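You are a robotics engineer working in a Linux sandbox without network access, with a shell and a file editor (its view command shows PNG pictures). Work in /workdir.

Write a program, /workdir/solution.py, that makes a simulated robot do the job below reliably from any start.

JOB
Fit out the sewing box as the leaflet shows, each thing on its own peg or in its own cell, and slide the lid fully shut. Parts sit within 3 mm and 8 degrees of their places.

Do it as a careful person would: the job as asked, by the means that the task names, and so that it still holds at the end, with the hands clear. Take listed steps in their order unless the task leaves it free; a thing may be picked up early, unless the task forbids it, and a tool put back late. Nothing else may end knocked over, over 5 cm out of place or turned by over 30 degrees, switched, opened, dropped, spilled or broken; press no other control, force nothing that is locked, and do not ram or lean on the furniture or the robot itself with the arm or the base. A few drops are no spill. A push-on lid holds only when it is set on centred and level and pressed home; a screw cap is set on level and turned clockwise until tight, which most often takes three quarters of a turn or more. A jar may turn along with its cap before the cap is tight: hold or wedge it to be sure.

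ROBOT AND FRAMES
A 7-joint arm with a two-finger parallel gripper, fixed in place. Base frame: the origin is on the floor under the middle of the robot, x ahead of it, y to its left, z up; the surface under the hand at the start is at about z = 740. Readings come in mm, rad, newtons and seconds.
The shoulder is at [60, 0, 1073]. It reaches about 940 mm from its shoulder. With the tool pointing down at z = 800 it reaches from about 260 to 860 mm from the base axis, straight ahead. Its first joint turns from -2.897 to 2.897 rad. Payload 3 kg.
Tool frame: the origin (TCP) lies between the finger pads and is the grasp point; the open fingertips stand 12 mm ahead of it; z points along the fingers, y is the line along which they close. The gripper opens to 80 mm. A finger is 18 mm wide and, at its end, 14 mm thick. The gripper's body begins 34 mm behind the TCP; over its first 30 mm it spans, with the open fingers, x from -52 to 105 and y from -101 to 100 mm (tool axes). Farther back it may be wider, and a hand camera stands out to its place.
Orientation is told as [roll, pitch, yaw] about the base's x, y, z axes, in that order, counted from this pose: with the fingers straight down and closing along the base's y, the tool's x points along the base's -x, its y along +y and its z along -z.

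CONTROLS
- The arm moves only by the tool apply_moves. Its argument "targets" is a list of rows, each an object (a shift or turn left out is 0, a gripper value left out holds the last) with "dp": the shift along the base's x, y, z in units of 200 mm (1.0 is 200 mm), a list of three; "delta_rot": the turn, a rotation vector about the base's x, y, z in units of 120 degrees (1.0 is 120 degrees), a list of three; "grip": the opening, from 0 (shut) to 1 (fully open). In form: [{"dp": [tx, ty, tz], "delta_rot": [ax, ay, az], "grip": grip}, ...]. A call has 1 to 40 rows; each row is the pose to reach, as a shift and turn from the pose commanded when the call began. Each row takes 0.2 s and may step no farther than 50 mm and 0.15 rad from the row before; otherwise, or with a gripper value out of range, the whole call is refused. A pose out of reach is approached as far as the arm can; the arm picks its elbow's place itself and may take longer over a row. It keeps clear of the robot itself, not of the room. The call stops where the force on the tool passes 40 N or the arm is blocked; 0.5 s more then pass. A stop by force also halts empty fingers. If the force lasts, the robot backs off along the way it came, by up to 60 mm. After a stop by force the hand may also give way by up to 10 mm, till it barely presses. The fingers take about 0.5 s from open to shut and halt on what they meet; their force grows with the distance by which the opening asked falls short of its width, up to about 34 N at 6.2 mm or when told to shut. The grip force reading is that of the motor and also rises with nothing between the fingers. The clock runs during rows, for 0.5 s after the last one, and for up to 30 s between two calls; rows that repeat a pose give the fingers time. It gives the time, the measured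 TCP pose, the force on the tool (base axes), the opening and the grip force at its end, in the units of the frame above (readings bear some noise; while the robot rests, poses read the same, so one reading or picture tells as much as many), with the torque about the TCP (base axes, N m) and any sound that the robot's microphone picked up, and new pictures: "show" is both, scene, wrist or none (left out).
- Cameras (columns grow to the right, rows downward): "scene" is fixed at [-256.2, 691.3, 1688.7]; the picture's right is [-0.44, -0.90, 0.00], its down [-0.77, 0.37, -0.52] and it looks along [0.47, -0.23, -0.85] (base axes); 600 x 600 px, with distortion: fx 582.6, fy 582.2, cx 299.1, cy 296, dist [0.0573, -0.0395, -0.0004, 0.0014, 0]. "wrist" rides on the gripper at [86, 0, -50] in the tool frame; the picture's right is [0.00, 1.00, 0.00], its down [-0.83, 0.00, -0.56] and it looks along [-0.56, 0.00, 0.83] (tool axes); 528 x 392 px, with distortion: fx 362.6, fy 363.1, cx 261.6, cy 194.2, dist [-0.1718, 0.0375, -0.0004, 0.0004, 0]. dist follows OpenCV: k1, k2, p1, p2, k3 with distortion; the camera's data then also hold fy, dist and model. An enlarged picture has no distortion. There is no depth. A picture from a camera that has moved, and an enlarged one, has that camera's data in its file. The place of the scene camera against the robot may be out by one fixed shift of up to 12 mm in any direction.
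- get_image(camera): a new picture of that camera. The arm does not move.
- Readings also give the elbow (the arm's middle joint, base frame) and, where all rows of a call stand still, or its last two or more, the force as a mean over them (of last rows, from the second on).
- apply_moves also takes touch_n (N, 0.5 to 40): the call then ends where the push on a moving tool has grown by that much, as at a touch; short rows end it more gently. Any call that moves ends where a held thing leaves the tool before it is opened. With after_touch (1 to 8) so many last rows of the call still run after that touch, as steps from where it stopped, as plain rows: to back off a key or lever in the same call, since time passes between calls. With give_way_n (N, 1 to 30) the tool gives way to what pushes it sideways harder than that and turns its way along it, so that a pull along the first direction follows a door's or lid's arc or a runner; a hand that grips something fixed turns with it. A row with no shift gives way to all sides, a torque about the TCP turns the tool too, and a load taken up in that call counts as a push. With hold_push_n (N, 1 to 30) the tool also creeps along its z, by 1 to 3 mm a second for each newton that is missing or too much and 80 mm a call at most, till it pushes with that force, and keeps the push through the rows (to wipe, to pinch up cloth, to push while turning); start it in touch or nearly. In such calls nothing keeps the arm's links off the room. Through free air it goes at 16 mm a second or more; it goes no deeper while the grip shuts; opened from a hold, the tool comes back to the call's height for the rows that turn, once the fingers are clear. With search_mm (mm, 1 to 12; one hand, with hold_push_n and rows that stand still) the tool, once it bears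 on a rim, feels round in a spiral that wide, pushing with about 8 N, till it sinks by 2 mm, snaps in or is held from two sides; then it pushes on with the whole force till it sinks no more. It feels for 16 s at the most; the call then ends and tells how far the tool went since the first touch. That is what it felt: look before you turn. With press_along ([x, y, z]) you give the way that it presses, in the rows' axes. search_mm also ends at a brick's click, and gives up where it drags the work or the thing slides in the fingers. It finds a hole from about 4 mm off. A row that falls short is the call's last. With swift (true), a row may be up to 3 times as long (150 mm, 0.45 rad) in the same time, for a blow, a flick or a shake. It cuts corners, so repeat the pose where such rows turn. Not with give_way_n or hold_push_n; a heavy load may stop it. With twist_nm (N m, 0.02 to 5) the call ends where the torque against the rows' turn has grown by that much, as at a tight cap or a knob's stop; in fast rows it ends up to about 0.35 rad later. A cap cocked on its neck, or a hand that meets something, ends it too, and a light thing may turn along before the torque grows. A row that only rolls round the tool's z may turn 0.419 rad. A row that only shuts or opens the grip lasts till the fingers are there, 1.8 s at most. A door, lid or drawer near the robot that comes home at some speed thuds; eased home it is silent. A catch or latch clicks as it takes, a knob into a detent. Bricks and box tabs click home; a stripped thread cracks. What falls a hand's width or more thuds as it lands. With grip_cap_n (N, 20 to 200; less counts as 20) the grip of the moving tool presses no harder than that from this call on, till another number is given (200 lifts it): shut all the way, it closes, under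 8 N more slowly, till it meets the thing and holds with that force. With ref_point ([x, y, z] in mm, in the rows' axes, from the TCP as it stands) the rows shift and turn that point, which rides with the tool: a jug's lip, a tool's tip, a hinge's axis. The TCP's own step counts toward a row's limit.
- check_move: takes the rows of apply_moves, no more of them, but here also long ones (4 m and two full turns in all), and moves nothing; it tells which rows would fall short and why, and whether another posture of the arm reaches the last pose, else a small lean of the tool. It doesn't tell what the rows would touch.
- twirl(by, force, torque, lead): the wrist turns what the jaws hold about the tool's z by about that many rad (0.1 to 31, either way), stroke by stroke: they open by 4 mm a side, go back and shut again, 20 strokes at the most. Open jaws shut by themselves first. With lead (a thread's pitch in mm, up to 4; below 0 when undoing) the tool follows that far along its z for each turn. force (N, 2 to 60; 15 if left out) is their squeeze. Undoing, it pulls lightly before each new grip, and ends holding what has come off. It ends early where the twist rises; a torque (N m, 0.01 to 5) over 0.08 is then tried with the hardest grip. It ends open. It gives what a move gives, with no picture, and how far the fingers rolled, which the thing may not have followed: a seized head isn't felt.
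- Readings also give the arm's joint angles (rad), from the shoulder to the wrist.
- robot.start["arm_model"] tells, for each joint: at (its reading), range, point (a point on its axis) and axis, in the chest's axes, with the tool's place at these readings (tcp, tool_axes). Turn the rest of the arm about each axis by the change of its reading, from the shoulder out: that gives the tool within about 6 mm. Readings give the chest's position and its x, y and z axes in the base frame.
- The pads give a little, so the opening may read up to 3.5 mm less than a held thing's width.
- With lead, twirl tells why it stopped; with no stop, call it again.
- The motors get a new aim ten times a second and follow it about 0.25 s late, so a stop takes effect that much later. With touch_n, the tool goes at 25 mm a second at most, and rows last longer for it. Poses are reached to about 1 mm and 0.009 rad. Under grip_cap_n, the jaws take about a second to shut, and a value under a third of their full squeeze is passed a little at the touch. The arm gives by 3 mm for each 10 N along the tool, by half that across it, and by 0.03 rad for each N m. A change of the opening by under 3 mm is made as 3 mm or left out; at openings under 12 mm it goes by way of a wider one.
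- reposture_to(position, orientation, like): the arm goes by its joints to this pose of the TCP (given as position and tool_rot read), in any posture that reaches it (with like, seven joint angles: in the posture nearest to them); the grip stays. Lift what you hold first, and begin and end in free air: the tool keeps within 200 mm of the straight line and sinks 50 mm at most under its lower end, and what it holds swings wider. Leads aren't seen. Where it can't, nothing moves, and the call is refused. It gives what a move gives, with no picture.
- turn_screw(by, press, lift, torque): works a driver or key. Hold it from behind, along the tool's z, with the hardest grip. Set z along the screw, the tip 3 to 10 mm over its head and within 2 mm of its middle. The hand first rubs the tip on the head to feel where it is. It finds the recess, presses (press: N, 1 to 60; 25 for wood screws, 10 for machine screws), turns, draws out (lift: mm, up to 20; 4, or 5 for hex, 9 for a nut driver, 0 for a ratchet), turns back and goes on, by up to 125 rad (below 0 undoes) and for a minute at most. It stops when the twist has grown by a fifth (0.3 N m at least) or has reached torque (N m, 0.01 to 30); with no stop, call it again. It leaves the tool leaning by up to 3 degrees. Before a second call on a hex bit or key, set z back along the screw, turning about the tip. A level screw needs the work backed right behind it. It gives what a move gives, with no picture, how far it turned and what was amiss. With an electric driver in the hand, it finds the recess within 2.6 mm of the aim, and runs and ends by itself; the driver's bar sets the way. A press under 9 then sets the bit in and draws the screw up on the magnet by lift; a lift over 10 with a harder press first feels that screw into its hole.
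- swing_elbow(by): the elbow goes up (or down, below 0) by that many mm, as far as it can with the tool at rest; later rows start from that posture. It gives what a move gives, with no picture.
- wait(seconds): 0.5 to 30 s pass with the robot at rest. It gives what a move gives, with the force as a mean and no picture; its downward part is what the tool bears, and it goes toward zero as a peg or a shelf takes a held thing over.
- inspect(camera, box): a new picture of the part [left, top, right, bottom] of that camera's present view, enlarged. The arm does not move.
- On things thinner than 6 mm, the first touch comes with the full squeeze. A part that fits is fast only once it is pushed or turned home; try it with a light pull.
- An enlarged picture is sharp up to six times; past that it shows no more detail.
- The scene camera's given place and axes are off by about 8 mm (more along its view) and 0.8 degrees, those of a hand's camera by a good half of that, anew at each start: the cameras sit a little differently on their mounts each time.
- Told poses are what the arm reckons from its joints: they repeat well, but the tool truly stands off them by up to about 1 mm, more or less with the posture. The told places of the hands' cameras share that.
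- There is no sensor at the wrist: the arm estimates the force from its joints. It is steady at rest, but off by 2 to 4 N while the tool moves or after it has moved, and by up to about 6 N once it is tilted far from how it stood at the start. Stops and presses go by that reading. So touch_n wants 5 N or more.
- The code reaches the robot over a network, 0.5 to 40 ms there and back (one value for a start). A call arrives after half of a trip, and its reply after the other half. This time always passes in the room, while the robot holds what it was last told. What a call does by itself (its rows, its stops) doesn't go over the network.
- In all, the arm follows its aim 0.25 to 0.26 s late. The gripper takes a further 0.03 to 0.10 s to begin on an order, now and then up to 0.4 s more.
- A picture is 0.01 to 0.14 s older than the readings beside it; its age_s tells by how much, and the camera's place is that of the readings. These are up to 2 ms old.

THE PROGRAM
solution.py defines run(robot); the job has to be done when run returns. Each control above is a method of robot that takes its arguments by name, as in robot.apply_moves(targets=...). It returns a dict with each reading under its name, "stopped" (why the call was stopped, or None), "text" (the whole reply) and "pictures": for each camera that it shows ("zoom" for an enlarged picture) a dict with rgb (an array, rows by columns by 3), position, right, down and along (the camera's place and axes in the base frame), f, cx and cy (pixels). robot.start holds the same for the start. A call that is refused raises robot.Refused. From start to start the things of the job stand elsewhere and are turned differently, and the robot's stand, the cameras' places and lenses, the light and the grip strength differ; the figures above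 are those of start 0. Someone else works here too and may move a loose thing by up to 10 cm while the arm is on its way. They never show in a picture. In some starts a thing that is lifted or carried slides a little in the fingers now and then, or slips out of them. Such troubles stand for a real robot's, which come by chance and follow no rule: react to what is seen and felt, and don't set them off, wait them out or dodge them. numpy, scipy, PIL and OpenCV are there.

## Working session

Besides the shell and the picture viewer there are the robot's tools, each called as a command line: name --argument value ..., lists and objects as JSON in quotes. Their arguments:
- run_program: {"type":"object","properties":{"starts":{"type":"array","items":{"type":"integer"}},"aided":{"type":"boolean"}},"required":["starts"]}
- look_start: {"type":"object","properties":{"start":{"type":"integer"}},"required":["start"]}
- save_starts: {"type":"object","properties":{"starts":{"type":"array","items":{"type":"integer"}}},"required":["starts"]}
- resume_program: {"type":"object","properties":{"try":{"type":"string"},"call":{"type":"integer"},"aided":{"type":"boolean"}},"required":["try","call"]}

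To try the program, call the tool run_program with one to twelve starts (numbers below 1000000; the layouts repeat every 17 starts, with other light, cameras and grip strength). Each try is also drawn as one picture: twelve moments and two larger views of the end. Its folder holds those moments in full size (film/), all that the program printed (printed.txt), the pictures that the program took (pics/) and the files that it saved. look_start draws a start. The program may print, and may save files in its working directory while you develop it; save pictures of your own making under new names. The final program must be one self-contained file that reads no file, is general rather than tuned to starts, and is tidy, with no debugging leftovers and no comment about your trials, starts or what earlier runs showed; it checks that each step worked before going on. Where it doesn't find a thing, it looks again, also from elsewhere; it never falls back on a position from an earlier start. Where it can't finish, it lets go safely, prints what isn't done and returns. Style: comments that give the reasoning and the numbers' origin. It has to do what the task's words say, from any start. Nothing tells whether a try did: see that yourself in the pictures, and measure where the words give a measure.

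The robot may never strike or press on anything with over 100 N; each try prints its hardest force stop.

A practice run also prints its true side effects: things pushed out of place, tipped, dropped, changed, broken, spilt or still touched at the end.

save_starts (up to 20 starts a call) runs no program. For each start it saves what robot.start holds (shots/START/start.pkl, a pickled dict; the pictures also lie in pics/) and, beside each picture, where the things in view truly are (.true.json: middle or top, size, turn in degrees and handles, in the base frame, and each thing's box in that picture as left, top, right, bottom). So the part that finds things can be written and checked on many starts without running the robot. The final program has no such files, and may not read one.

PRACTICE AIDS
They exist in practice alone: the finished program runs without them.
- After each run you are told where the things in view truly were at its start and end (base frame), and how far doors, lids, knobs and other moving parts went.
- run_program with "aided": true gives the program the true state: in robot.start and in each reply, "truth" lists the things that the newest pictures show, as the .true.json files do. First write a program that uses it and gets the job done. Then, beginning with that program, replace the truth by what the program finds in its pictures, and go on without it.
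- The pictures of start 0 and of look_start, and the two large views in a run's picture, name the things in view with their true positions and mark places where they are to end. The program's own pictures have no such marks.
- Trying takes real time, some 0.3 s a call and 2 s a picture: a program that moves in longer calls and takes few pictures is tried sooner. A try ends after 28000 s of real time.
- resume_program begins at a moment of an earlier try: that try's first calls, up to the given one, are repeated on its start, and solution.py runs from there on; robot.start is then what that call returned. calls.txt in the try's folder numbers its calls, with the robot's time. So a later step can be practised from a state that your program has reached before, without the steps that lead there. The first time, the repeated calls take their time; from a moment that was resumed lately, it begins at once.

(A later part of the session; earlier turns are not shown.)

run_program --starts '[80,84]' --aided true

```text
start 80: the program ran to its end; ended at 1065 s after 509 calls; force stops 0; side effects: none; picture: runs/038_start80/film.png
truly, at the start (base frame, mm): walnut sewing box middle [496.0, 496.0, 778.0], turned -45.0 degrees; long divider middle [228.0, 758.0, 764.0], turned 177.0 degrees; short divider middle [292.0, 646.0, 772.0], turned 45.0 degrees; short divider middle [327.0, 610.0, 772.0], turned 45.0 degrees; pink silk reel middle [636.0, 333.0, 766.0], turned 134.0 degrees; orange silk reel middle [671.0, 436.0, 766.0], turned -87.0 degrees; green silk reel middle [587.0, 380.0, 766.0], turned -47.0 degrees; purple silk reel middle [787.0, 429.0, 757.0], turned -81.0 degrees; brass thimble middle [834.0, 271.0, 750.0], turned 111.0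 degrees; bobbin block middle [257.0, 541.0, 763.0], turned -47.0 degrees; cream bobbin middle [593.0, 124.0, 755.0], turned 151.0 degrees; cream bobbin middle [513.0, 303.0, 755.0], turned -3.0 degrees; cream bobbin middle [486.0, 172.0, 755.0], turned 88.0 degrees; cream bobbin middle [476.0, 252.0, 755.0], turned -19.0 degrees; red pincushion middle [131.0, 651.0, 765.0], turned 167.0 degrees; round tape measure middle [525.0, 99.0, 758.0], turned -126.0 degrees
truly, at the end (base frame, mm): walnut sewing box middle [495.0, 494.0, 778.0], turned -45.0 degrees; long divider middle [504.0, 503.0, 771.0], turned -45.0 degrees; short divider middle [450.0, 501.0, 771.0], turned 45.0 degrees; short divider middle [502.0, 449.0, 771.0], turned 46.0 degrees; pink silk reel middle [466.0, 584.0, 771.0], turned -151.0 degrees; orange silk reel middle [495.0, 554.0, 771.0], turned -11.0 degrees; green silk reel middle [525.0, 525.0, 771.0], turned -151.0 degrees; purple silk reel middle [555.0, 496.0, 771.0], turned -80.0 degrees; brass thimble middle [585.0, 466.0, 780.0], turned 63.0 degrees; bobbin block middle [476.0, 476.0, 768.0], turned -45.0 degrees; cream bobbin middle [500.0, 478.0, 778.0], turned -134.0 degrees; cream bobbin middle [474.0, 451.0, 778.0], turned -63.0 degrees; cream bobbin middle [478.0, 500.0, 778.0], turned 117.0 degrees; cream bobbin middle [451.0, 473.0, 778.0], turned -92.0 degrees; red pincushion middle [423.0, 528.0, 772.0], turned 174.0 degrees; round tape measure middle [529.0, 422.0, 763.0], turned -44.0 degrees
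Done: all parts are in place and the lid is shut.

start 84: the program ran to its end; ended at 1157 s after 565 calls; force stops 0; side effects: none; picture: runs/038_start84/film.png
truly, at the start (base frame, mm): walnut sewing box middle [528.0, 588.0, 778.0], turned -59.0 degrees; long divider middle [258.0, 750.0, 772.0], turned 45.0 degrees; short divider middle [292.0, 716.0, 772.0], turned 45.0 degrees; short divider middle [327.0, 681.0, 772.0], turned 45.0 degrees; pink silk reel middle [718.0, 521.0, 757.0], turned 114.0 degrees; orange silk reel middle [762.0, 476.0, 752.0], turned -45.0 degrees; green silk reel middle [642.0, 468.0, 766.0], turned -168.0 degrees; purple silk reel middle [788.0, 451.0, 752.0], turned 138.0 degrees; brass thimble middle [798.0, 365.0, 759.0], turned -85.0 degrees; bobbin block middle [245.0, 568.0, 763.0], turned 153.0 degrees; cream bobbin middle [466.0, 271.0, 755.0], turned -33.0 degrees; cream bobbin middle [561.0, 233.0, 755.0], turned 166.0 degrees; cream bobbin middle [415.0, 242.0, 749.0], turned 129.0 degrees; cream bobbin middle [503.0, 288.0, 755.0], turned -38.0 degrees; red pincushion middle [87.0, 801.0, 758.0], turned 142.0 degrees; round tape measure middle [588.0, 144.0, 757.0], turned -166.0 degrees
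truly, at the end (base frame, mm): walnut sewing box middle [526.0, 588.0, 778.0], turned -58.0 degrees; long divider middle [536.0, 595.0, 771.0], turned -58.0 degrees; short divider middle [483.0, 606.0, 771.0], turned 32.0 degrees; short divider middle [522.0, 543.0, 771.0], turned 32.0 degrees; pink silk reel middle [518.0, 682.0, 771.0], turned 160.0 degrees; orange silk reel middle [541.0, 647.0, 771.0], turned 11.0 degrees; green silk reel middle [563.0, 611.0, 771.0], turned 119.0 degrees; purple silk reel middle [585.0, 575.0, 771.0], turned -177.0 degrees; brass thimble middle [607.0, 540.0, 780.0], turned -83.0 degrees; bobbin block middle [502.0, 574.0, 768.0], turned 121.0 degrees; cream bobbin middle [527.0, 571.0, 778.0], turned -75.0 degrees; cream bobbin middle [511.0, 597.0, 778.0], turned 74.0 degrees; cream bobbin middle [494.0, 551.0, 778.0], turned -6.0 degrees; cream bobbin middle [478.0, 577.0, 778.0], turned -67.0 degrees; red pincushion middle [464.0, 638.0, 772.0], turned -146.0 degrees; round tape measure middle [542.0, 510.0, 763.0], turned -58.0 degrees
Not done: the lid is not shut
```

```bash
cd /workdir && tail -60 runs/038_start84/trace.txt | cut -c1-260; grep -n "lid" src/g_job.py | head -80
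```

```text
[816s p129]   track box True 0.63 [525.  587.3 748.6] -58.3
[816s p129] seat bobbin fit0.56 find0.56 s0.53 HOME err 1.4 mm 0.1 deg [-1.2 -0.1  0.7] | est-true [-0.8 -1.1 -0.5] tilt 0 yaw -5.0
[825s p131] locate tape measure fit0.56 find0.57 [ 410.3 -179.9    8.1] tilt 23 yaw 3 | est-true [-0.7 -0.4 -0.4] tilt 23 yaw -166.0
[826s p132]   tab True [ 410.3 -179.9    8.1] tilt 23 yaw -167 | est-true [-0.7 -0.4 -0.4] tilt 23 yaw -166.0
[826s p132]   plan final=True cost 20.5 grip 2.8 w 50 rooms [8.9 1.9] (tilt 30 spin -88 r 550) (tilt 7 spin -10 r 702)
[839s p133]   grasp True opening 48.7
[845s p134]   hold 0.63 moved [-0.7  0.5  1. ] turned [ 0.4 -0.2 -0.9] w 48.7 | est-true [-2.   0.2  0.6] tilt 1 yaw -58.0
[850s p134]   let go off home [-0.2  0.4 17.3] force [0.1, 1.1, 2.0] q [-7  3 54]
[858s p136]   track box True 0.51 [525.1 586.8 748.9] -58.6
[858s p136] seat tape measure fit0.64 s0.62 HOME err 1.9 mm 0.2 deg [-1.1  1.6 -0.4] | est-true [-0.8 -0.6  0.4] tilt 0 yaw -58.0
[878s p136]   drag True tape measure [-0.8 -1.7  0. ]
[884s p138] seat tape measure fit0.45 find0.45 s0.45 HOME err 1.2 mm 0.1 deg [-0.7  0.7 -0.7] | est-true [-1.   0.5  0.2] tilt 0 yaw -58.0
[902s p140] locate pincushion fit0.28 find0.56 [-411.  -263.5    9.2] tilt 0 yaw -0 | est-true [-0.5 -0.5 -0. ] tilt 0 yaw 142.0
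[902s p140]   plan final=True cost 22.6 grip 2.8 w 49.6 rooms [7.  1.8] (tilt 15 spin -43 r 798) (tilt 15 spin 59 r 754)
[911s p141]   grasp True opening 48.6
[917s p142]   hold 0.64 moved [-0.4 -0.6  0.8] turned [ 0.3  0.3 -0.1] w 48.6 | est-true [-1.1 -0.9  0.2] tilt 0 yaw -147.0
[922s p142]   let go off home [-0.5  0.3 21.4] force [-0.8, 0.4, 1.6] q [19 -3 61]
[930s p144] seat pincushion fit0.51 find0.51 s0.54 HOME err 1.2 mm 0.1 deg [-0.1  1.1 -0.4] | est-true [-0.9 -1.   0.3] tilt 0 yaw -146.0
[941s p147] recheck  ['0.5', '0.9', '0.9', '0.3', '0.5', '0.6', '0.3', '0.8', '0.6', '1.2', '1.0', '0.9', '1.1', '1.1', '1.2']
[978s p149] locate lid fit0.72 [  47.9 -214.2   12.6] tilt 0 yaw -45 
[978s p149]   lid depth 0.0 [-185.6 -214.2  -49.1] [-0.   0.  13.5]
[983s p151] locate box fit0.64 [ 0.   0.  29.5] tilt 0 yaw -59 | est-true [-1.  -0.6 -0.3] tilt 0 yaw -59.0
[992s p153]   grasp True opening 23.0
[992s p154]   hold 0.52 moved [ 0.3 -0.4 -0. ] turned [ 0.   0.2 -0. ] w 23.0 
[996s p155]   hold 0.39 moved [-0.  -0.2  0. ] turned [ 0.  -0.1  0. ] w 23.0 
[996s p156]   watch [0.0] marks 2508 1806 force [-0.4, 0.4, -0.7]
[1004s p157]   watch [0.0] marks 1806 1612 force [0.6, 0.0, 0.4]
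[1004s p157]   lid depth 8.1 [-8.1  0.7 -0.7] [ 0.2 -0.   0.1]
[1006s p158]   watch [0.0] marks 1806 1606 force [-0.2, 0.6, -0.5]
[1006s p158]   lid depth 19.6 [-19.6   0.5  -1.3] [-0.2  0.1  0.1]
[1009s p159]   watch [0.0] marks 1806 1625 force [1.0, -0.2, 0.0]
[1009s p159]   lid depth 40.2 [-40.2   0.5  -1.6] [-0.3  0.   0.1]
[1014s p159]   let go off home  force [0.4, -0.8, -1.2] q [ 7 -7 47]
[1020s p161]   track box False 0.26 [525.  587.4 748.2] -58.6
[1020s p161] locate lid fit0.66 [103.2  -0.8  62.6] tilt 0 yaw -59 
[1020s p161]   lid depth 130.3 [-130.3   -0.8    0.9] [ 0.   0.  -0.2]
[1044s p163]   track box True 0.54 [531.7 591.7 748.2] -58.5
[1044s p163] locate lid fit0.24 find0.57 [ 1.7 -7.9 62.3] tilt 0 yaw -59 
[1044s p163]   lid depth 0.0 [-231.8   -7.9    0.6] [ 0.   0.  -0.2]
[1063s p164]   grasp True opening 23.2
[1080s p165]   hold 0.49 moved [-0.1  0.1  0.1] turned [ 0.   0.6 -0. ] w 23.2 
[1086s p165]   let go off home  force [0.1, 0.8, 1.2] q [ 15 -17  34]
[1095s p167] locate lid fit0.74 [ 249.2 -106.5   12.2] tilt 0 yaw 0 
[1095s p167]   track box True 0.62 [525.3 588.5 748.2] -58.3
[1095s p167]   lid depth 0.0 [  16.1 -100.1  -49.6] [ 0.   0.  58.5]
[1099s p169] locate box fit0.71 [-0.  -0.  29.5] tilt 0 yaw -59 | est-true [-0.8 -0.1 -0.5] tilt 0 yaw -58.0
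[1110s p171]   grasp True opening 23.0
[1110s p172]   hold 0.52 moved [ 0.3 -0.1 -0. ] turned [ 0.   0.2 -0. ] w 23.0 
[1115s p173]   hold 0.39 moved [ 0.  -0.4 -0. ] turned [ 0.  -0.1  0. ] w 23.0 
[1115s p174]   watch [0.0] marks 2482 1725 force [-0.6, 0.5, -0.5]
[1122s p175]   watch [0.0] marks 1725 1538 force [0.0, 0.8, 0.6]
[1122s p175]   lid depth 8.6 [-8.6 -0.2 -1.3] [ 0.2 -0.1 -0.1]
[1125s p176]   watch [0.0] marks 1725 1530 force [0.0, 0.2, -0.3]
[1125s p176]   lid depth 20.8 [-20.8  -0.3  -1.8] [-0.2  0.1 -0.1]
[1128s p177]   watch [0.0] marks 1725 1567 force [0.8, -0.2, -0.4]
[1128s p177]   lid depth 39.5 [-39.5  -0.4  -1.9] [-0.3  0.  -0.1]
[1134s p177]   let go off home  force [0.4, 0.7, -2.2] q [ 8 -7 47]
[1142s p179] locate lid fit0.64 [103.7   0.   61.9] tilt 0 yaw -59 
[1142s p179]   lid depth 129.8 [-129.8    0.     0.2] [ 0. -0. -0.]
[1156s p179] end cpu 301s mem 371 MB
74:        self.box, self.lid, self.rack = Part(BOX), Part(LID), Part(RACK)
76:        self.bench = Bench(robot, self.box, self.lid, [self.rack, *self.steps])
82:        # Heights of the lid's nose over the sill, try by try: the grooves' mouth is 6 mm high, the lid 3.
83:        self.lid_lifts = itertools.cycle((1.7, 0.8, 2.6))
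117:            leans = np.arange(0, heading([shape.middle[2], shape.solids[:, 3].max()]) / 2 + 1, 15)
137:        on_end = shift(z=SLOT_FLOOR + part.shape.solids[:, 3].max()) @ turn(Z, 90) @ turn(Y, 90)
223:        to slide only as gravity pulls it, to pivot between the pads, or to rock on a narrow flange.
234:            # The lid's knob sits square between the pads, more exactly than the picture could tell.
235:            askew = 0.02 if part is self.lid else 2.5 if rock else 0.5
280:        end, dip = part.shape.solids[:, 0].min(), 2 * (part.kind is LONG)
453:        """Before the lid goes on: see that no part was put out of place by a later one."""
461:    # ---- the lid
463:    def lid_pose(self, depth, lift=0.5):
464:        """The lid with its nose so far into the grooves, and so high over the sill."""
467:    def lid_depth(self):
468:        """How far the lid is in its grooves; 0 if it is elsewhere."""
469:        start = self.lid_pose(0)
470:        x, y, z = carry(inv(start) @ self.lid.pose, (KNOB_X, 0, 0))
471:        return KNOB_X - x if np.hypot(y, z) < 4 and norm(rotvec(start, self.lid.pose)) < 0.1 else 0
473:    def lid_at(self, depth):
474:        return Options(LID.grips, [self.lid_pose(depth)], 0, self.bench.obstacles(self.lid), PLAY)
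476:    def tare_lid(self):
477:        """The lid's nose is out of the picture, 16 cm from the knob, where the fit's least
478:        bias would be millimetres.  So learn that bias while the held lid still lies flat."""
485:        self.bias = inv(pose) @ self.lid.pose
488:    def draw_lid_out(self):
489:        """If the held lid's nose is in the grooves, pull it out lengthwise: lifting would lift the box."""
491:        x, y, z = carry(inv(self.lid_pose(0)) @ pose, (-LID_HALF, 0, 0))
495:    def enter_lid(self, watch):
496:        """Lead the held lid half way into its grooves; False if it doesn't go in.  If its nose misses,
498:        arm, bench, lift = self.arm, self.bench, next(self.lid_lifts)
499:        self.carry_to(self.lid_pose(-20, 25) @ inv(bench.hold))
503:        tool = self.lid_pose(-10, lift) @ inv(bench.hold)
511:            tools = [arm.aim] + [amends @ self.lid_pose(*step) @ inv(bench.hold) for step in stage]
513:            self.lid.pose = arm.pose @ bench.hold
515:            if self.lid_depth() - norm(shove) < min(stage[-1][0] - 5, 25):
518:        arm.follow(route(arm.aim, self.lid_pose(130) @ inv(bench.hold), 5), touch_n=20)
521:    def push_lid(self):
522:        """Push the lid home with one finger behind the knob, so that only its own weight
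523:        rubs in the grooves.  3 mm more than the way needs move the box, not the lid.
526:        plan = Plan(self.takes(self.lid), self.lid_at(GROOVE_LENGTH + play + 3))
528:            raise Stuck("the lid's knob is out of reach")
534:            self.lid.pose = self.lid_pose(GROOVE_LENGTH)
538:    def fetch_lid(self, views):
539:        """Bring the lid into its grooves.  If it leans on something, or doesn't go in, lay it flat for a new try."""
540:        bench, lid, watch = self.bench, self.lid, None
541:        if lid.middle[2] < self.box.pose[2, 3] + 18:
544:        ends = self.takes(lid), self.lid_at(-20), self.lid_at(130)
547:            parks, watch = self.parks(lid, LID.grips, 0), None
550:            raise Stuck("the lid can't be brought to its grooves")
551:        if self.grasp(lid, plan, views):
554:                    self.tare_lid()
556:                    if self.enter_lid(watch):
559:                self.draw_lid_out()
561:                self.set_down(lid, None if watch else plan)
563:    def shut_lid(self):
564:        """Move the lid until a look shows it shut; False if that doesn't come about."""
567:            views = self.bench.locate(self.lid)
572:            depth = self.lid_depth()
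575:            # A lid that a push hasn't moved is against a stop, and more would only shove the box.
580:                self.fetch_lid(views)
581:            elif self.push_lid():
588:        """Do all steps; tells whether the lid is shut.  It stays off while a part is seen to be astray."""
593:        return not any(ASTRAY < part.errors()[0] < np.inf for part in self.steps) and self.shut_lid()
617:    undone += ["the lid is not shut"] * (not shut)
618:    print("Not done: " + "; ".join(undone) if undone else "Done: all parts are in place and the lid is shut.")
```

```bash
cd /workdir && cat src/g_job.py
```

```text
# --------------------------------------------------------------------- job

ASTRAY = 6.0        # a part that is farther than this from its place isn't on its seat


class Place:
    """A seat on the last of some bases: the box, the block in the box, or the holder.

    Where the fingers don't fit beside a part, it is let go up to drop mm above
    its seat; guided tells that a peg or groove then leads it down.
    """

    def __init__(self, bases, seat, drop=0, guided=True):
        self.bases, self.seat, self.drop, self.guided = bases, seat, drop, guided

    @property
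    def pose(self):
        return self.bases[-1].pose @ self.seat


class Fitting(Part):
    """A part that has a place of its own."""

    def __init__(self, kind, *place):
        super().__init__(kind)
        self.place = Place(*place)

    @property
    def home(self):
        return self.place.pose

    def errors(self):
        """How far it is from its place: mm and degrees, infinite if that isn't known."""
        if self.pose is None or self.place.bases[-1].pose is None:
            return np.inf, np.inf
        home = self.home
        pose = self.kind.nearest(self.pose, home)
        degrees = angle(pose[:3, 2], home[:3, 2]) if self.kind.is_round else np.degrees(norm(rotvec(home, pose)))
        return norm(self.middle - carry(home, self.shape.middle)), degrees

    def way_home(self):
        """The level shift that would bring it over its place."""
        return (carry(self.home, self.shape.middle) - self.middle) * (1, 1, 0)

    def is_home(self):
        """Within the task's 3 mm and 8 degrees, less a little for the measuring."""
        mm, degrees = self.errors()
        return mm < 2.5 and degrees < 7

    def settle(self):
        """Once home it rests level on its seat: keep only the measured shift and heading."""
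        off = inv(self.home) @ self.kind.nearest(self.pose, self.home)
        self.pose = self.home @ shift(*off[:2, 3]) @ turn(Z, heading(off[:3, 0]))


def leaflet_steps(box):
    """The parts in the leaflet's order, each with its place as the leaflet shows it.
    A divider's x points away from the tall wall at one of its ends."""
    block = Fitting(BLOCK, [box], shift(0, CELL_Y, FLOOR), 22, False)
    return [
        Fitting(LONG, [box], shift(0, LONG_Y, FLOOR)),
        *(Fitting(SHORT, [box], shift(x, CELL_Y, FLOOR) @ turn(Z, 90)) for x in (-SHORT_X, SHORT_X)),
        *(Fitting(reel, [box], shift(x, PEG_Y, FLOOR), 23.5) for reel, x in zip(REELS, PEG_XS)),
        Fitting(THIMBLE, [box], shift(POST_X, PEG_Y, POST_SEAT), 10),
        block,
        *(Fitting(BOBBIN, [box, block], shift(*pin, BLOCK_TOP), 9.5) for pin in PINS),
        Fitting(TAPE, [box], shift(CELL_X, CELL_Y, FLOOR), 22, False),
        Fitting(CUSHION, [box], shift(-CELL_X, CELL_Y, FLOOR), 30, False),
    ]


class Job:
    def __init__(self, robot):
        self.box, self.lid, self.rack = Part(BOX), Part(LID), Part(RACK)
        self.steps = leaflet_steps(self.box)
        self.bench = Bench(robot, self.box, self.lid, [self.rack, *self.steps])
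        self.arm = self.bench.arm
        self.width = 0.0            # of the held part between the pads
        self.bias = np.eye(4)       # by which the picture misplaces the held part
        self.failed = []            # tool poses that have failed for the present part
        self.parked = set()         # the parts that have been set on a free spot
        # Heights of the lid's nose over the sill, try by try: the grooves' mouth is 6 mm high, the lid 3.
        self.lid_lifts = itertools.cycle((1.7, 0.8, 2.6))

    # ---- planning

    def takes(self, part):
        """The options for taking the part from where it is by its usual grips."""
        pose, kind = part.pose, part.kind
        if len(kind.alike) >= len(SPINS) and abs(pose[2, 2]) < 0.998:
            # Spin a leaning round thing in thought so that one of the grips closes level.
            pose = pose @ turn(Z, heading(pose[2, :2]))
        # The pads need not stand square to a small lying thing: closing, they swing it round.
        swings = np.array([0, -15, 15] if part.can_roll and part.shape.radius < 20 else [0])
        poses = [nudge(pose, np.r_[0, 0, 0, 0, 0, np.radians(swing)], part.middle) @ same
                 for swing in swings for same in kind.alike]
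        costs, rolls = np.repeat(abs(swings) / 3, len(kind.alike)), (0,) if kind is LID else (0, -8, 8, -16, 16)
        return Options(kind.grips, poses, costs, self.bench.obstacles(part), PLAY, self.failed, rolls)

    def gives(self, part, place, grips, count):
        """The options for letting the part go at count heights over a seat; the pads open by 2 mm each."""
        drops = np.r_[np.linspace(0, place.drop, count if place.drop else 1), place.drop + np.r_[0.7, 1.5, 3]]
        poses = [shift(z=drop + 0.3) @ place.pose @ same for drop in drops for same in part.kind.alike]
        costs = drops * (0.15 if place.guided else 0.5) + 6 * np.maximum(drops - place.drop, 0)
        return Options(grips, poses, np.repeat(costs, len(part.kind.alike)), self.bench.obstacles(part), 4)

    def parks(self, part, grips, tilt):
        """The options for setting the part down on a free spot of the board: upright (tilt 0), lying (90),
        or as the upright hand holds it (None).  The camera leaves the hand no quarter turn close to the
        board, so a round part may be let go leaning, by up to half the angle at which it would topple."""
        bench, shape, gap = self.bench, part.shape, 0.3
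        spots = carry(bench.board, grid(np.arange(-330, 331, 15), np.arange(-150, 151, 15), [BOARD_HEIGHT]))
        awkward = abs(span(spots) - 540) / 12
        if tilt is None:        # the fingertips may then reach lower than the part
            rests, gap = [(DOWN @ inv(grips[0].pose), 0)], 4
        elif part.kind.is_round:
            leans = np.arange(0, heading([shape.middle[2], shape.solids[:, 3].max()]) / 2 + 1, 15)
            rests = [(turn(Y, side * (tilt + lean)), lean / 10) for lean in leans for side in (-1, 1)]
        else:
            rests = [(turn(X, -tilt), 0)] + [(turn(X, tilt), 6)] * bool(tilt)
            rests += [(turn(Y, side * tilt), 0) for side in (-1, 1) if tilt and part.kind is BLOCK]
        poses, costs = [], []
        for (rest, cost), spun in itertools.product(rests, SPINS):
            rest = part.kind.grounded(rest)
            rest = spun @ shift(*-carry(rest, shape.middle)[:2]) @ rest
            if not poses or not part.kind.is_round:
                points = spots[:, None] + carry(rest, shape.skin[:14])
                room = distance(bench.things(part), points, 70).min(1)
                inward = (BOARD_HALF - abs(carry(inv(bench.board), points)[..., :2])).min((1, 2))
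                scores = np.where((room > 6) & (inward > 5), room + np.minimum(inward, 50) - awkward, -np.inf)
            poses.append(shift(*spots[scores.argmax()] + gap * Z) @ rest)
            costs.append(cost if np.isfinite(scores.max()) else np.inf)
        return Options(grips, poses, costs, bench.obstacles(part), 8, self.failed)

    def slots(self, part):
        """The places in which a divider may stand on end in the holder's free slots."""
        on_end = shift(z=SLOT_FLOOR + part.shape.solids[:, 3].max()) @ turn(Z, 90) @ turn(Y, 90)
        others = self.bench.known(part, self.rack)
        return [Place([self.rack], shift(x) @ on_end @ shift(z=-DIVIDER_HEIGHT / 2) @ twin)
                for x in SLOT_XS for twin in (np.eye(4), *part.kind.twins)
                if self.rack.pose is not None and distance(others, carry(self.rack.pose, [(x, 0, 20)]), 8) == 8]

    def plan_aside(self, part, takes):
        """A plan to stand the part on a free spot, and the place if it needs one for that.
        Upside down, or lying in a tight spot, it may have to be laid down first.  A flat divider
        offers only its long edges, and held so it can only be stood on end, in the holder."""
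        grips = takes.grips
        upright, lying = (Plan(takes, self.parks(part, grips, tilt)) for tilt in (0, 90))
        choices = [(upright.cost, upright, None), (lying.cost + (100 if part in self.parked else 12), lying, None)]
        if np.isinf(upright.cost) and part.kind in (LONG, SHORT) and abs(part.pose[2, 0]) < 0.7:
            for slot in self.slots(part):
                plan = Plan(takes, self.gives(part, slot, grips, 1))
                choices.append((plan.cost, plan, slot))
        if len(grips) == 1:
            plan = Plan(takes, self.parks(part, grips, None))
            choices.append((plan.cost + 200, plan, None))
        return min(choices, key=lambda choice: choice[0])[1:]

    def choose(self, part, takes):
        """A plan for the part's next move, and the place where that ends (None for a free spot)."""
        gives = self.gives(part, part.place, takes.grips, 9)
        direct, ideal = Plan(takes, gives), Plan(gives)
        # Setting it down on the way is a second move, worth it only for a much better plan.
        if direct.cost > ideal.cost + 9:
            aside, place = self.plan_aside(part, takes)
            if aside.cost + ideal.cost < direct.cost:
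                return aside, place
        return direct, part.place

    # ---- handling

    def grasp(self, part, plan, views):
        """Grip the part; False if it has moved since the views or isn't held as planned."""
        arm, bench, width = self.arm, self.bench, plan.grip.width
        relative = inv(part.pose) @ plan.tools[0]
        opening = width + PLAY + 2 * np.clip(plan.rooms[0] - 3, 0, 4)
        if bench.travel(shift(z=50) @ plan.tools[0], opening):
            view, cover = bench.snap(), bench.cover(part)
            pose = refine(part.shape, part.pose, [view] + views, spread_of(0.5, 15 / part.shape.radius), cover)
            in_sight = view.sees(carry(pose, part.kind.core), cover).mean() > 0.5
            if in_sight and likeness(part.kind, pose, [view], cover) < 0.2:
                return False
            tool = pose @ relative
            arm.go(shift(z=45) @ tool)
            if arm.feel(tool) or norm(arm.pose[:3, 3] - tool[:3, 3]) < 1.5:
                arm.grip(0)
                if plan.grip.least < arm.opening < width + 2:
                    planned = inv(plan.grip.pose)
                    bench.held, bench.hold = part, inv(arm.pose) @ tool @ planned
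                    bench.hold[1, 3] = planned[1, 3]        # the pads have centred it
                    self.width, self.bias, arm.load = width, np.eye(4), arm.opening
                    return True
                arm.grip(opening)
            arm.rise(50)
        self.failed.append(plan.tools[0])
        return False

    def let_go(self, opening):
        bench = self.bench
        bench.held.pose, bench.held = self.arm.pose @ bench.hold, None
        self.arm.grip(opening)
        self.arm.rise(50)

    @contextlib.contextmanager
    def carrying(self):
        """A part that slips out on the way is looked for under where the hand then was."""
        try:
            yield
        except Dropped:
            self.let_go(0)

    def transfer(self, part, views, plan, place):
        if self.grasp(part, plan, views):
            with self.carrying():
                self.arm.rise(45)
                if place:
                    self.set_in(part, place, plan.tools[-1])
                else:
                    self.set_down(part, plan)

    def measure_hold(self, view):
        """See how the part sits in the fingers.  One view tells distance poorly, so the part is taken
        to slide only as gravity pulls it, to pivot between the pads, or to rock on a narrow flange.
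        The greater changes are tried while there is doubt, and have to fit clearly better."""
        bench, fits = self.bench, []
        part, axes, pads = bench.held, view.tool[:3, :3], carry(view.tool, (0, 0, TIP - 5))
        along = np.c_[np.cross(axes[:, 1], Z), axes[:, 1], Z]
        changes = [(0.6, 0, 0, 1), (4, 0, 0, 0.8)] + [(2, 0, pivot, 0.7) for pivot in (-8, 8, -16, 16, -24, 24)]
        changes += [(2, rock, 0, 0.7) for rock in (-6, 6, -12, 12) if part.kind.is_round]
        for mm, rock, pivot, handicap in changes:
            if (rock or pivot) and best_of(fits)[0] > SURE:
                break
            start = nudge(part.pose @ self.bias, np.r_[0, 0, 0, axes @ np.radians([rock, pivot, 0])], pads)
            # The lid's knob sits square between the pads, more exactly than the picture could tell.
            askew = 0.02 if part is self.lid else 2.5 if rock else 0.5
            degrees = askew, mm * min(1.7, 120 / part.shape.radius), askew
            spread = spread_of((0.3, 0.3, mm), degrees, along, axes, part.middle - pads)
            pose = refine(part.shape, start, [view], spread)
            fits.append((handicap * likeness(part.kind, pose, [view], held=True), pose @ inv(self.bias)))
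        score, pose = best_of(fits)
        if score > 0.15:
            part.pose = pose
            if part.kind is TAPE:       # closing, the pads may have rolled it
                align_tab(part, [view])
            bench.hold = inv(view.tool) @ part.pose
        return score

    def carry_to(self, tool):
        """Take the held part there and measure it in the fingers; gives the view."""
        self.bench.travel(tool)
        view = self.bench.snap()
        self.measure_hold(view)
        return view

    def aim_at(self, part, place, tool):
        """Hold the part over its place until one picture from there has measured both.
        Gives the plan for letting it go, or None."""
        bench, doubtful = self.bench, list(place.bases)
        for _ in range(4):
            foot = carry(tool @ bench.hold, part.shape.skin)[:, 2].min()
            view = self.carry_to(shift(z=self.box.pose[2, 3] + RIM + 13 - foot) @ tool)
            lost = [base for base in place.bases if not bench.track(base, [view]) and base in doubtful]
            for base in lost:
                doubtful.remove(base)
                bench.relocate(base)
            gives = self.gives(part, place, [Grip(inv(bench.hold), self.width)], 30)
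            gives.prefer(tool)
            plan = Plan(gives)
            if np.isinf(plan.cost):
                break
            tool = plan.tools[0]
            if not lost and norm((tool - view.tool)[:2, 3]) < 10 and norm(rotvec(view.tool, tool)) < 0.3:
                return plan
        return None

    def lower_divider(self, part, goal):
        """A divider has 0.5 mm of play at each end.  So it is dipped in at the tall wall
        first, laid against that wall, and only then levelled and led down into its ribs."""
        arm, home = self.arm, part.home
        end, dip = part.shape.solids[:, 0].min(), 2 * (part.kind is LONG)
        way = []
        for x, z, degrees in ((2, 60, dip), (2, 40, dip), (-1, 40, dip), (-1, 37, dip / 3), (-0.5, 30, 0)):
            change = shift(end + x, 0, z) @ turn(Y, -degrees) @ shift(-end)
< truncated lines 284-335 >
...ace as far as along the floor.  They may be off
        its middle, or lean and bear on one edge, as long as it stays under them."""
        arm, bench, shape, axis = self.arm, self.bench, part.shape, part.pose[:3, 2]
        enter, leave = shape.spans(shape.middle[None], part.pose[2:3, :3], 0)
        top, base = (leave[leave > enter].max() - 2.5) * Z, shift(*part.middle) @ turn(Z, heading(axis) + 90)
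        leans, closings = (range(-30, 31, 15), range(0, 360, 90)) if part.can_roll else ([0], range(0, 360, 15))
        bearings = [(0, x) for x in range(-8, 9, 4)] + [(s * tilt, s * 9) for tilt in (15, 30, 50) for s in (-1, 1)]
        starts, ends = [], []
        for lean, closing, (tilt, x), y in itertools.product(leans, closings, bearings, (0, -5, 5, -10, 10)):
            face = base @ turn(Y, lean)
            tool = face @ pinch(top, closing, tilt, 0, 0).pose @ shift(x, y)
            roll = face[:3, 0] * (base[:3, 0] @ way) / 2 * part.can_roll
            if (abs(roll @ tool[:3, :2]) + np.abs([x, y]) < (9.1, 14)).all():
                cost = np.hypot(x, y) / 2 + (0 if part.can_roll else abs(tilt))
                starts.append(Grip(shift(*-roll) @ tool, 0, cost))
                ends.append(Grip(shift(*way + roll) @ tool, 0))
        plan = Plan(*(Options(tips, [np.eye(4)], 0, bench.obstacles(part), 0, self.failed) for tips in (starts, ends)))
        if np.isinf(plan.cost):
            return False
        start, end = plan.tools
        if bench.travel(shift(z=35) @ start, 0) and arm.feel(shift(z=4) @ start):
            arm.follow(route(arm.aim, start, 1) + route(start, end, 2) + [end] * 2)
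            part.pose = shift(*way) @ part.pose
        else:
            self.failed.append(start)
        arm.rise(50)
        return True

    def advance(self, part, views, aside):
        """Make the part's next move, to a free spot if aside is true; False if there is none.
        Where its usual grips don't fit, or barely (a good one costs under 10), any other will do
        to get it to a free spot.  Failing that it is dragged toward where one would fit."""
        takes, obstacles = self.takes(part), self.bench.obstacles(part)
        plan, place = self.plan_aside(part, takes) if aside else self.choose(part, takes)
        doubt = np.inf if np.isinf(plan.cost) else part.kind.is_round * (Plan(takes).cost + 3 * len(self.failed))
        if doubt > 18:
            grip, _ = find_grip(part, obstacles, self.failed, 0)
            if grip.cost < doubt:
                other = self.plan_aside(part, Options([grip], [part.pose], 0, obstacles, PLAY))
                if np.isfinite(other[0].cost):
                    (plan, place), doubt = other, grip.cost + 3 * len(self.failed)
        if doubt > 22:
            grip, way = find_grip(part, obstacles, self.failed, 15)
            ways = [unit(way) * min(norm(way), mm) for mm in (18, 10)]
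            if grip.cost + 6 < doubt and norm(way) > 2 and any(self.drag(part, step) for step in ways):
                return True
        if np.isfinite(plan.cost):
            self.transfer(part, views, plan, place)
        return np.isfinite(plan.cost)

    def make_room(self, part):
        """Move a loose neighbour away from a part that the hand can't get at; False if there is none to move."""
        def gap(other):
            return distance([part], carry(other.pose, other.shape.skin), 100).min()

        loose = [other for other in self.bench.known(part) if other in self.steps and not other.is_home()]
        for other in sorted(loose, key=gap):
            if gap(other) < 60 and (views := self.bench.locate(other)) and self.advance(other, views, True):
                self.bench.locate(other)
                return True
        return False

    def is_seated(self, part, views):
        """Whether the views show the part down on its seat; if so, its pose is measured.  It is half
        hidden there, so a fit that keeps it on the seat counts unless a free one is clearly better."""
        bench, cover, before = self.bench, self.bench.cover(part), part.pose
        mm, starts = (0.6, [(0, 0)]) if part.place.guided else (2.5, [(0, 0), (5, 0), (-5, 0), (0, 5), (0, -5)])
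        spread = spread_of((mm, mm, 0.4), (0.3, 0.3, mm))
        poses = [refine(part.shape, part.home @ shift(*start), views, spread, cover) for start in starts]
        score, part.pose = best_of((likeness(part.kind, pose, views, cover), pose) for pose in poses)
        # An empty seat gives a likeness under 0.1.
        if score > 0.17:
            rivals = [bench.fit(part, views)] + (bench.find(part, views, part.middle, 25) if score < 0.6 else [])
            if score > 0.8 * best_of(rivals)[0]:
                return True
            part.pose = best_of(rivals)[1]
            if part.is_home():
                part.settle()
                return True
        part.pose = before
        return False

    def check_seat(self, part):
        views = self.bench.look_at_part(part, part.home)
        self.bench.follow_bases(part.place.bases, views)
        return self.is_seated(part, views)

    def install(self, part):
        """Move the part until a look shows it in its place; False if that doesn't come about."""
        bench, self.failed = self.bench, []
        needed = {SHORT: LONG, BOBBIN: BLOCK}.get(part.kind)      # what holds it has to be in first
        if any(other.kind is needed and other.errors()[0] > ASTRAY for other in self.steps):
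            return False
        self.arm.swing_elbow(300)       # left to itself, it drifts to one side
        # A part that nothing guides may bounce aside; the worse it has, the more drags that is worth.
        worth = iter(() if part.place.guided else (1.6, 1.9, 2.5, 2.5))
        for _ in range(14):
            if part.pose is not None and norm(part.way_home()) < 20 and self.check_seat(part):
                if norm(part.way_home()) > next(worth, np.inf) and self.drag(part, part.way_home()):
                    continue
                if part.is_home():
                    return True
            views = bench.locate(part)
            if not views:       # it may have fallen into its place, where little of it shows
                return self.check_seat(part) and part.is_home()
            if part.is_home():
                part.settle()
                return True
            # Where the tape's tab doesn't show, it will on a free spot.
            hidden = part.kind is TAPE and not bench.find_tab(part, views) and part not in self.parked
            mm, degrees = part.errors()
            in_cell = 2 < norm(part.way_home()) and mm < 20 and degrees < 7 and not part.place.guided
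            if not (in_cell and self.drag(part, part.way_home()) or self.advance(part, views, hidden)
                    or mm > ASTRAY and self.make_room(part)):
                return False
        return False

    def recheck(self):
        """Before the lid goes on: see that no part was put out of place by a later one."""
        bench = self.bench
        views = bench.look_at(carry(self.box.pose, [(0, 0, FLOOR)]), 220, bench.cover(), 3)
        bench.follow_bases([self.box], views)
        for part in self.steps:
            if not (part.is_home() and self.is_seated(part, views) and part.is_home()):
                self.install(part)

    # ---- the lid

    def lid_pose(self, depth, lift=0.5):
        """The lid with its nose so far into the grooves, and so high over the sill."""
        return self.box.pose @ shift(MOUTH_X + LID_HALF - depth, 0, SILL + lift)

    def lid_depth(self):
        """How far the lid is in its grooves; 0 if it is elsewhere."""
        start = self.lid_pose(0)
        x, y, z = carry(inv(start) @ self.lid.pose, (KNOB_X, 0, 0))
        return KNOB_X - x if np.hypot(y, z) < 4 and norm(rotvec(start, self.lid.pose)) < 0.1 else 0

    def lid_at(self, depth):
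        return Options(LID.grips, [self.lid_pose(depth)], 0, self.bench.obstacles(self.lid), PLAY)

    def tare_lid(self):
        """The lid's nose is out of the picture, 16 cm from the knob, where the fit's least
        bias would be millimetres.  So learn that bias while the held lid still lies flat."""
        bench, pose = self.bench, self.arm.pose @ self.bench.hold
        flat = shift(*pose[:2, 3], self.box.pose[2, 3]) @ turn(Z, heading(pose[:3, 0]))
        if abs(pose[2, 3] - flat[2, 3]) < 2.5 and norm(rotvec(pose, flat)) < 0.03:
            pose = flat
        view = bench.snap()
        self.measure_hold(view)
        self.bias = inv(pose) @ self.lid.pose
        bench.hold = inv(view.tool) @ pose

    def draw_lid_out(self):
        """If the held lid's nose is in the grooves, pull it out lengthwise: lifting would lift the box."""
        arm, pose = self.arm, self.arm.pose @ self.bench.hold
        x, y, z = carry(inv(self.lid_pose(0)) @ pose, (-LID_HALF, 0, 0))
        if x < 8 - LID_HALF and abs(y) < 12 and -25 < z < 7 and angle(pose[:3, 0], self.box.pose[:3, 0]) < 25:
            arm.follow(route(arm.aim, shift(*(12 - LID_HALF - x) * pose[:3, 0]) @ arm.aim, 4), touch_n=20)

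    def enter_lid(self, watch):
        """Lead the held lid half way into its grooves; False if it doesn't go in.  If its nose misses,
        the light box is shoved along without a force that could be felt, so the fixed camera watches."""
        arm, bench, lift = self.arm, self.bench, next(self.lid_lifts)
        self.carry_to(self.lid_pose(-20, 25) @ inv(bench.hold))
        earlier, watch = watch, bench.clear_watch()
        if arm.stalled or norm(bench.box_shift(earlier, watch)) > 3:
            return False
        tool = self.lid_pose(-10, lift) @ inv(bench.hold)
        arm.go(raised(tool, arm.aim[2, 3]))
        arm.feel(tool)
        # The hand's own small error of angle tells at the nose too: make up for it.
        nose = carry(bench.hold, (-LID_HALF, 0, 0))
        amends = shift(*carry(tool, nose) - carry(arm.pose, nose))
        # The mouth narrows from 6 mm to 4, so the nose is laid on the sill once it is in.
        for stage in ([(-8, lift), (4, lift), (8, lift - 1.8)], [(20, lift - 1.8)], [(40, lift - 1.5)]):
            tools = [arm.aim] + [amends @ self.lid_pose(*step) @ inv(bench.hold) for step in stage]
            arm.follow([pose for a, b in itertools.pairwise(tools) for pose in route(a, b, 2)], touch_n=15)
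            self.lid.pose = arm.pose @ bench.hold
            shove = bench.box_shift(watch, bench.watch_box())
            if self.lid_depth() - norm(shove) < min(stage[-1][0] - 5, 25):
                bench.move(self.box, shift(*shove) @ self.box.pose)
                return False
        arm.follow(route(arm.aim, self.lid_pose(130) @ inv(bench.hold), 5), touch_n=20)
        return True

    def push_lid(self):
        """Push the lid home with one finger behind the knob, so that only its own weight
        rubs in the grooves.  3 mm more than the way needs move the box, not the lid.
        Tells whether the finger got behind the knob."""
        arm, play = self.arm, 4
        plan = Plan(self.takes(self.lid), self.lid_at(GROOVE_LENGTH + play + 3))
        if np.isinf(plan.cost):
            raise Stuck("the lid's knob is out of reach")
        start, end = plan.tools
        self.bench.travel(shift(z=25) @ start, plan.grip.width + 2 * play)
        if behind := arm.feel(start):
            arm.feel(end, 20, 20)
            arm.go(shift(*play * self.box.pose[:3, 0]) @ arm.aim, 2)
            self.lid.pose = self.lid_pose(GROOVE_LENGTH)
        arm.rise(50)
        return behind

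    def fetch_lid(self, views):
        """Bring the lid into its grooves.  If it leans on something, or doesn't go in, lay it flat for a new try."""
        bench, lid, watch = self.bench, self.lid, None
        if lid.middle[2] < self.box.pose[2, 3] + 18:
            bench.relocate(self.box)
            watch = bench.clear_watch()
        ends = self.takes(lid), self.lid_at(-20), self.lid_at(130)
        plan = Plan(*ends)
        if watch is None or np.isinf(plan.cost):
            parks, watch = self.parks(lid, LID.grips, 0), None
            plan = Plan(*ends, parks) if np.isfinite(plan.cost) else Plan(ends[0], parks)
        if np.isinf(plan.cost):
            raise Stuck("the lid can't be brought to its grooves")
        if self.grasp(lid, plan, views):
            with self.carrying():
                if watch:
                    self.tare_lid()
                    self.arm.rise(45)
                    if self.enter_lid(watch):
                        self.let_go(self.width + 12)
                        return
                self.draw_lid_out()
                self.arm.rise(45)
                self.set_down(lid, None if watch else plan)

    def shut_lid(self):
        """Move the lid until a look shows it shut; False if that doesn't come about."""
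        self.failed, pushed_from = [], np.inf
        for _ in range(14):
            views = self.bench.locate(self.lid)
            if not views:
                return False
            if np.isfinite(pushed_from):
                self.bench.follow_bases([self.box], views)
            depth = self.lid_depth()
            if depth > GROOVE_LENGTH - 1.2:
                return True
            # A lid that a push hasn't moved is against a stop, and more would only shove the box.
            # The depth can read 2 mm short; past the end wall's face, 4 mm before it, only the end is left.
            if abs(depth - pushed_from) < 1.5:
                return depth > GROOVE_LENGTH - 3.5
            if depth == 0:
                self.fetch_lid(views)
            elif self.push_lid():
                pushed_from = depth
        return False

    # ---- the whole

    def work(self):
        """Do all steps; tells whether the lid is shut.  It stays off while a part is seen to be astray."""
        self.bench.take_stock()
        for part in self.steps:
            self.install(part)
        self.recheck()
        return not any(ASTRAY < part.errors()[0] < np.inf for part in self.steps) and self.shut_lid()

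    def retire(self):
        """Put down what is still held, and take the hand clear."""
        arm, bench = self.arm, self.bench
        with self.carrying():
            if bench.held:
                with contextlib.suppress(Stuck):
                    self.set_down(bench.held)
            if bench.held:
                arm.feel(shift(z=TABLE - arm.aim[2, 3]) @ arm.aim)
                self.let_go(OPEN)
        arm.go(raised(arm.aim, TABLE + 220))


def run(robot):
    job, shut = Job(robot), False
    try:
        shut = job.work()
    except (Stuck, robot.Refused) as trouble:
        print("Stopped:", trouble)
    with contextlib.suppress(robot.Refused):
        job.retire()
    undone = [f"the {part.kind.name} is not seen in its place" for part in job.steps if not part.is_home()]
    undone += ["the lid is not shut"] * (not shut)
    print("Not done: " + "; ".join(undone) if undone else "Done: all parts are in place and the lid is shut.")
```

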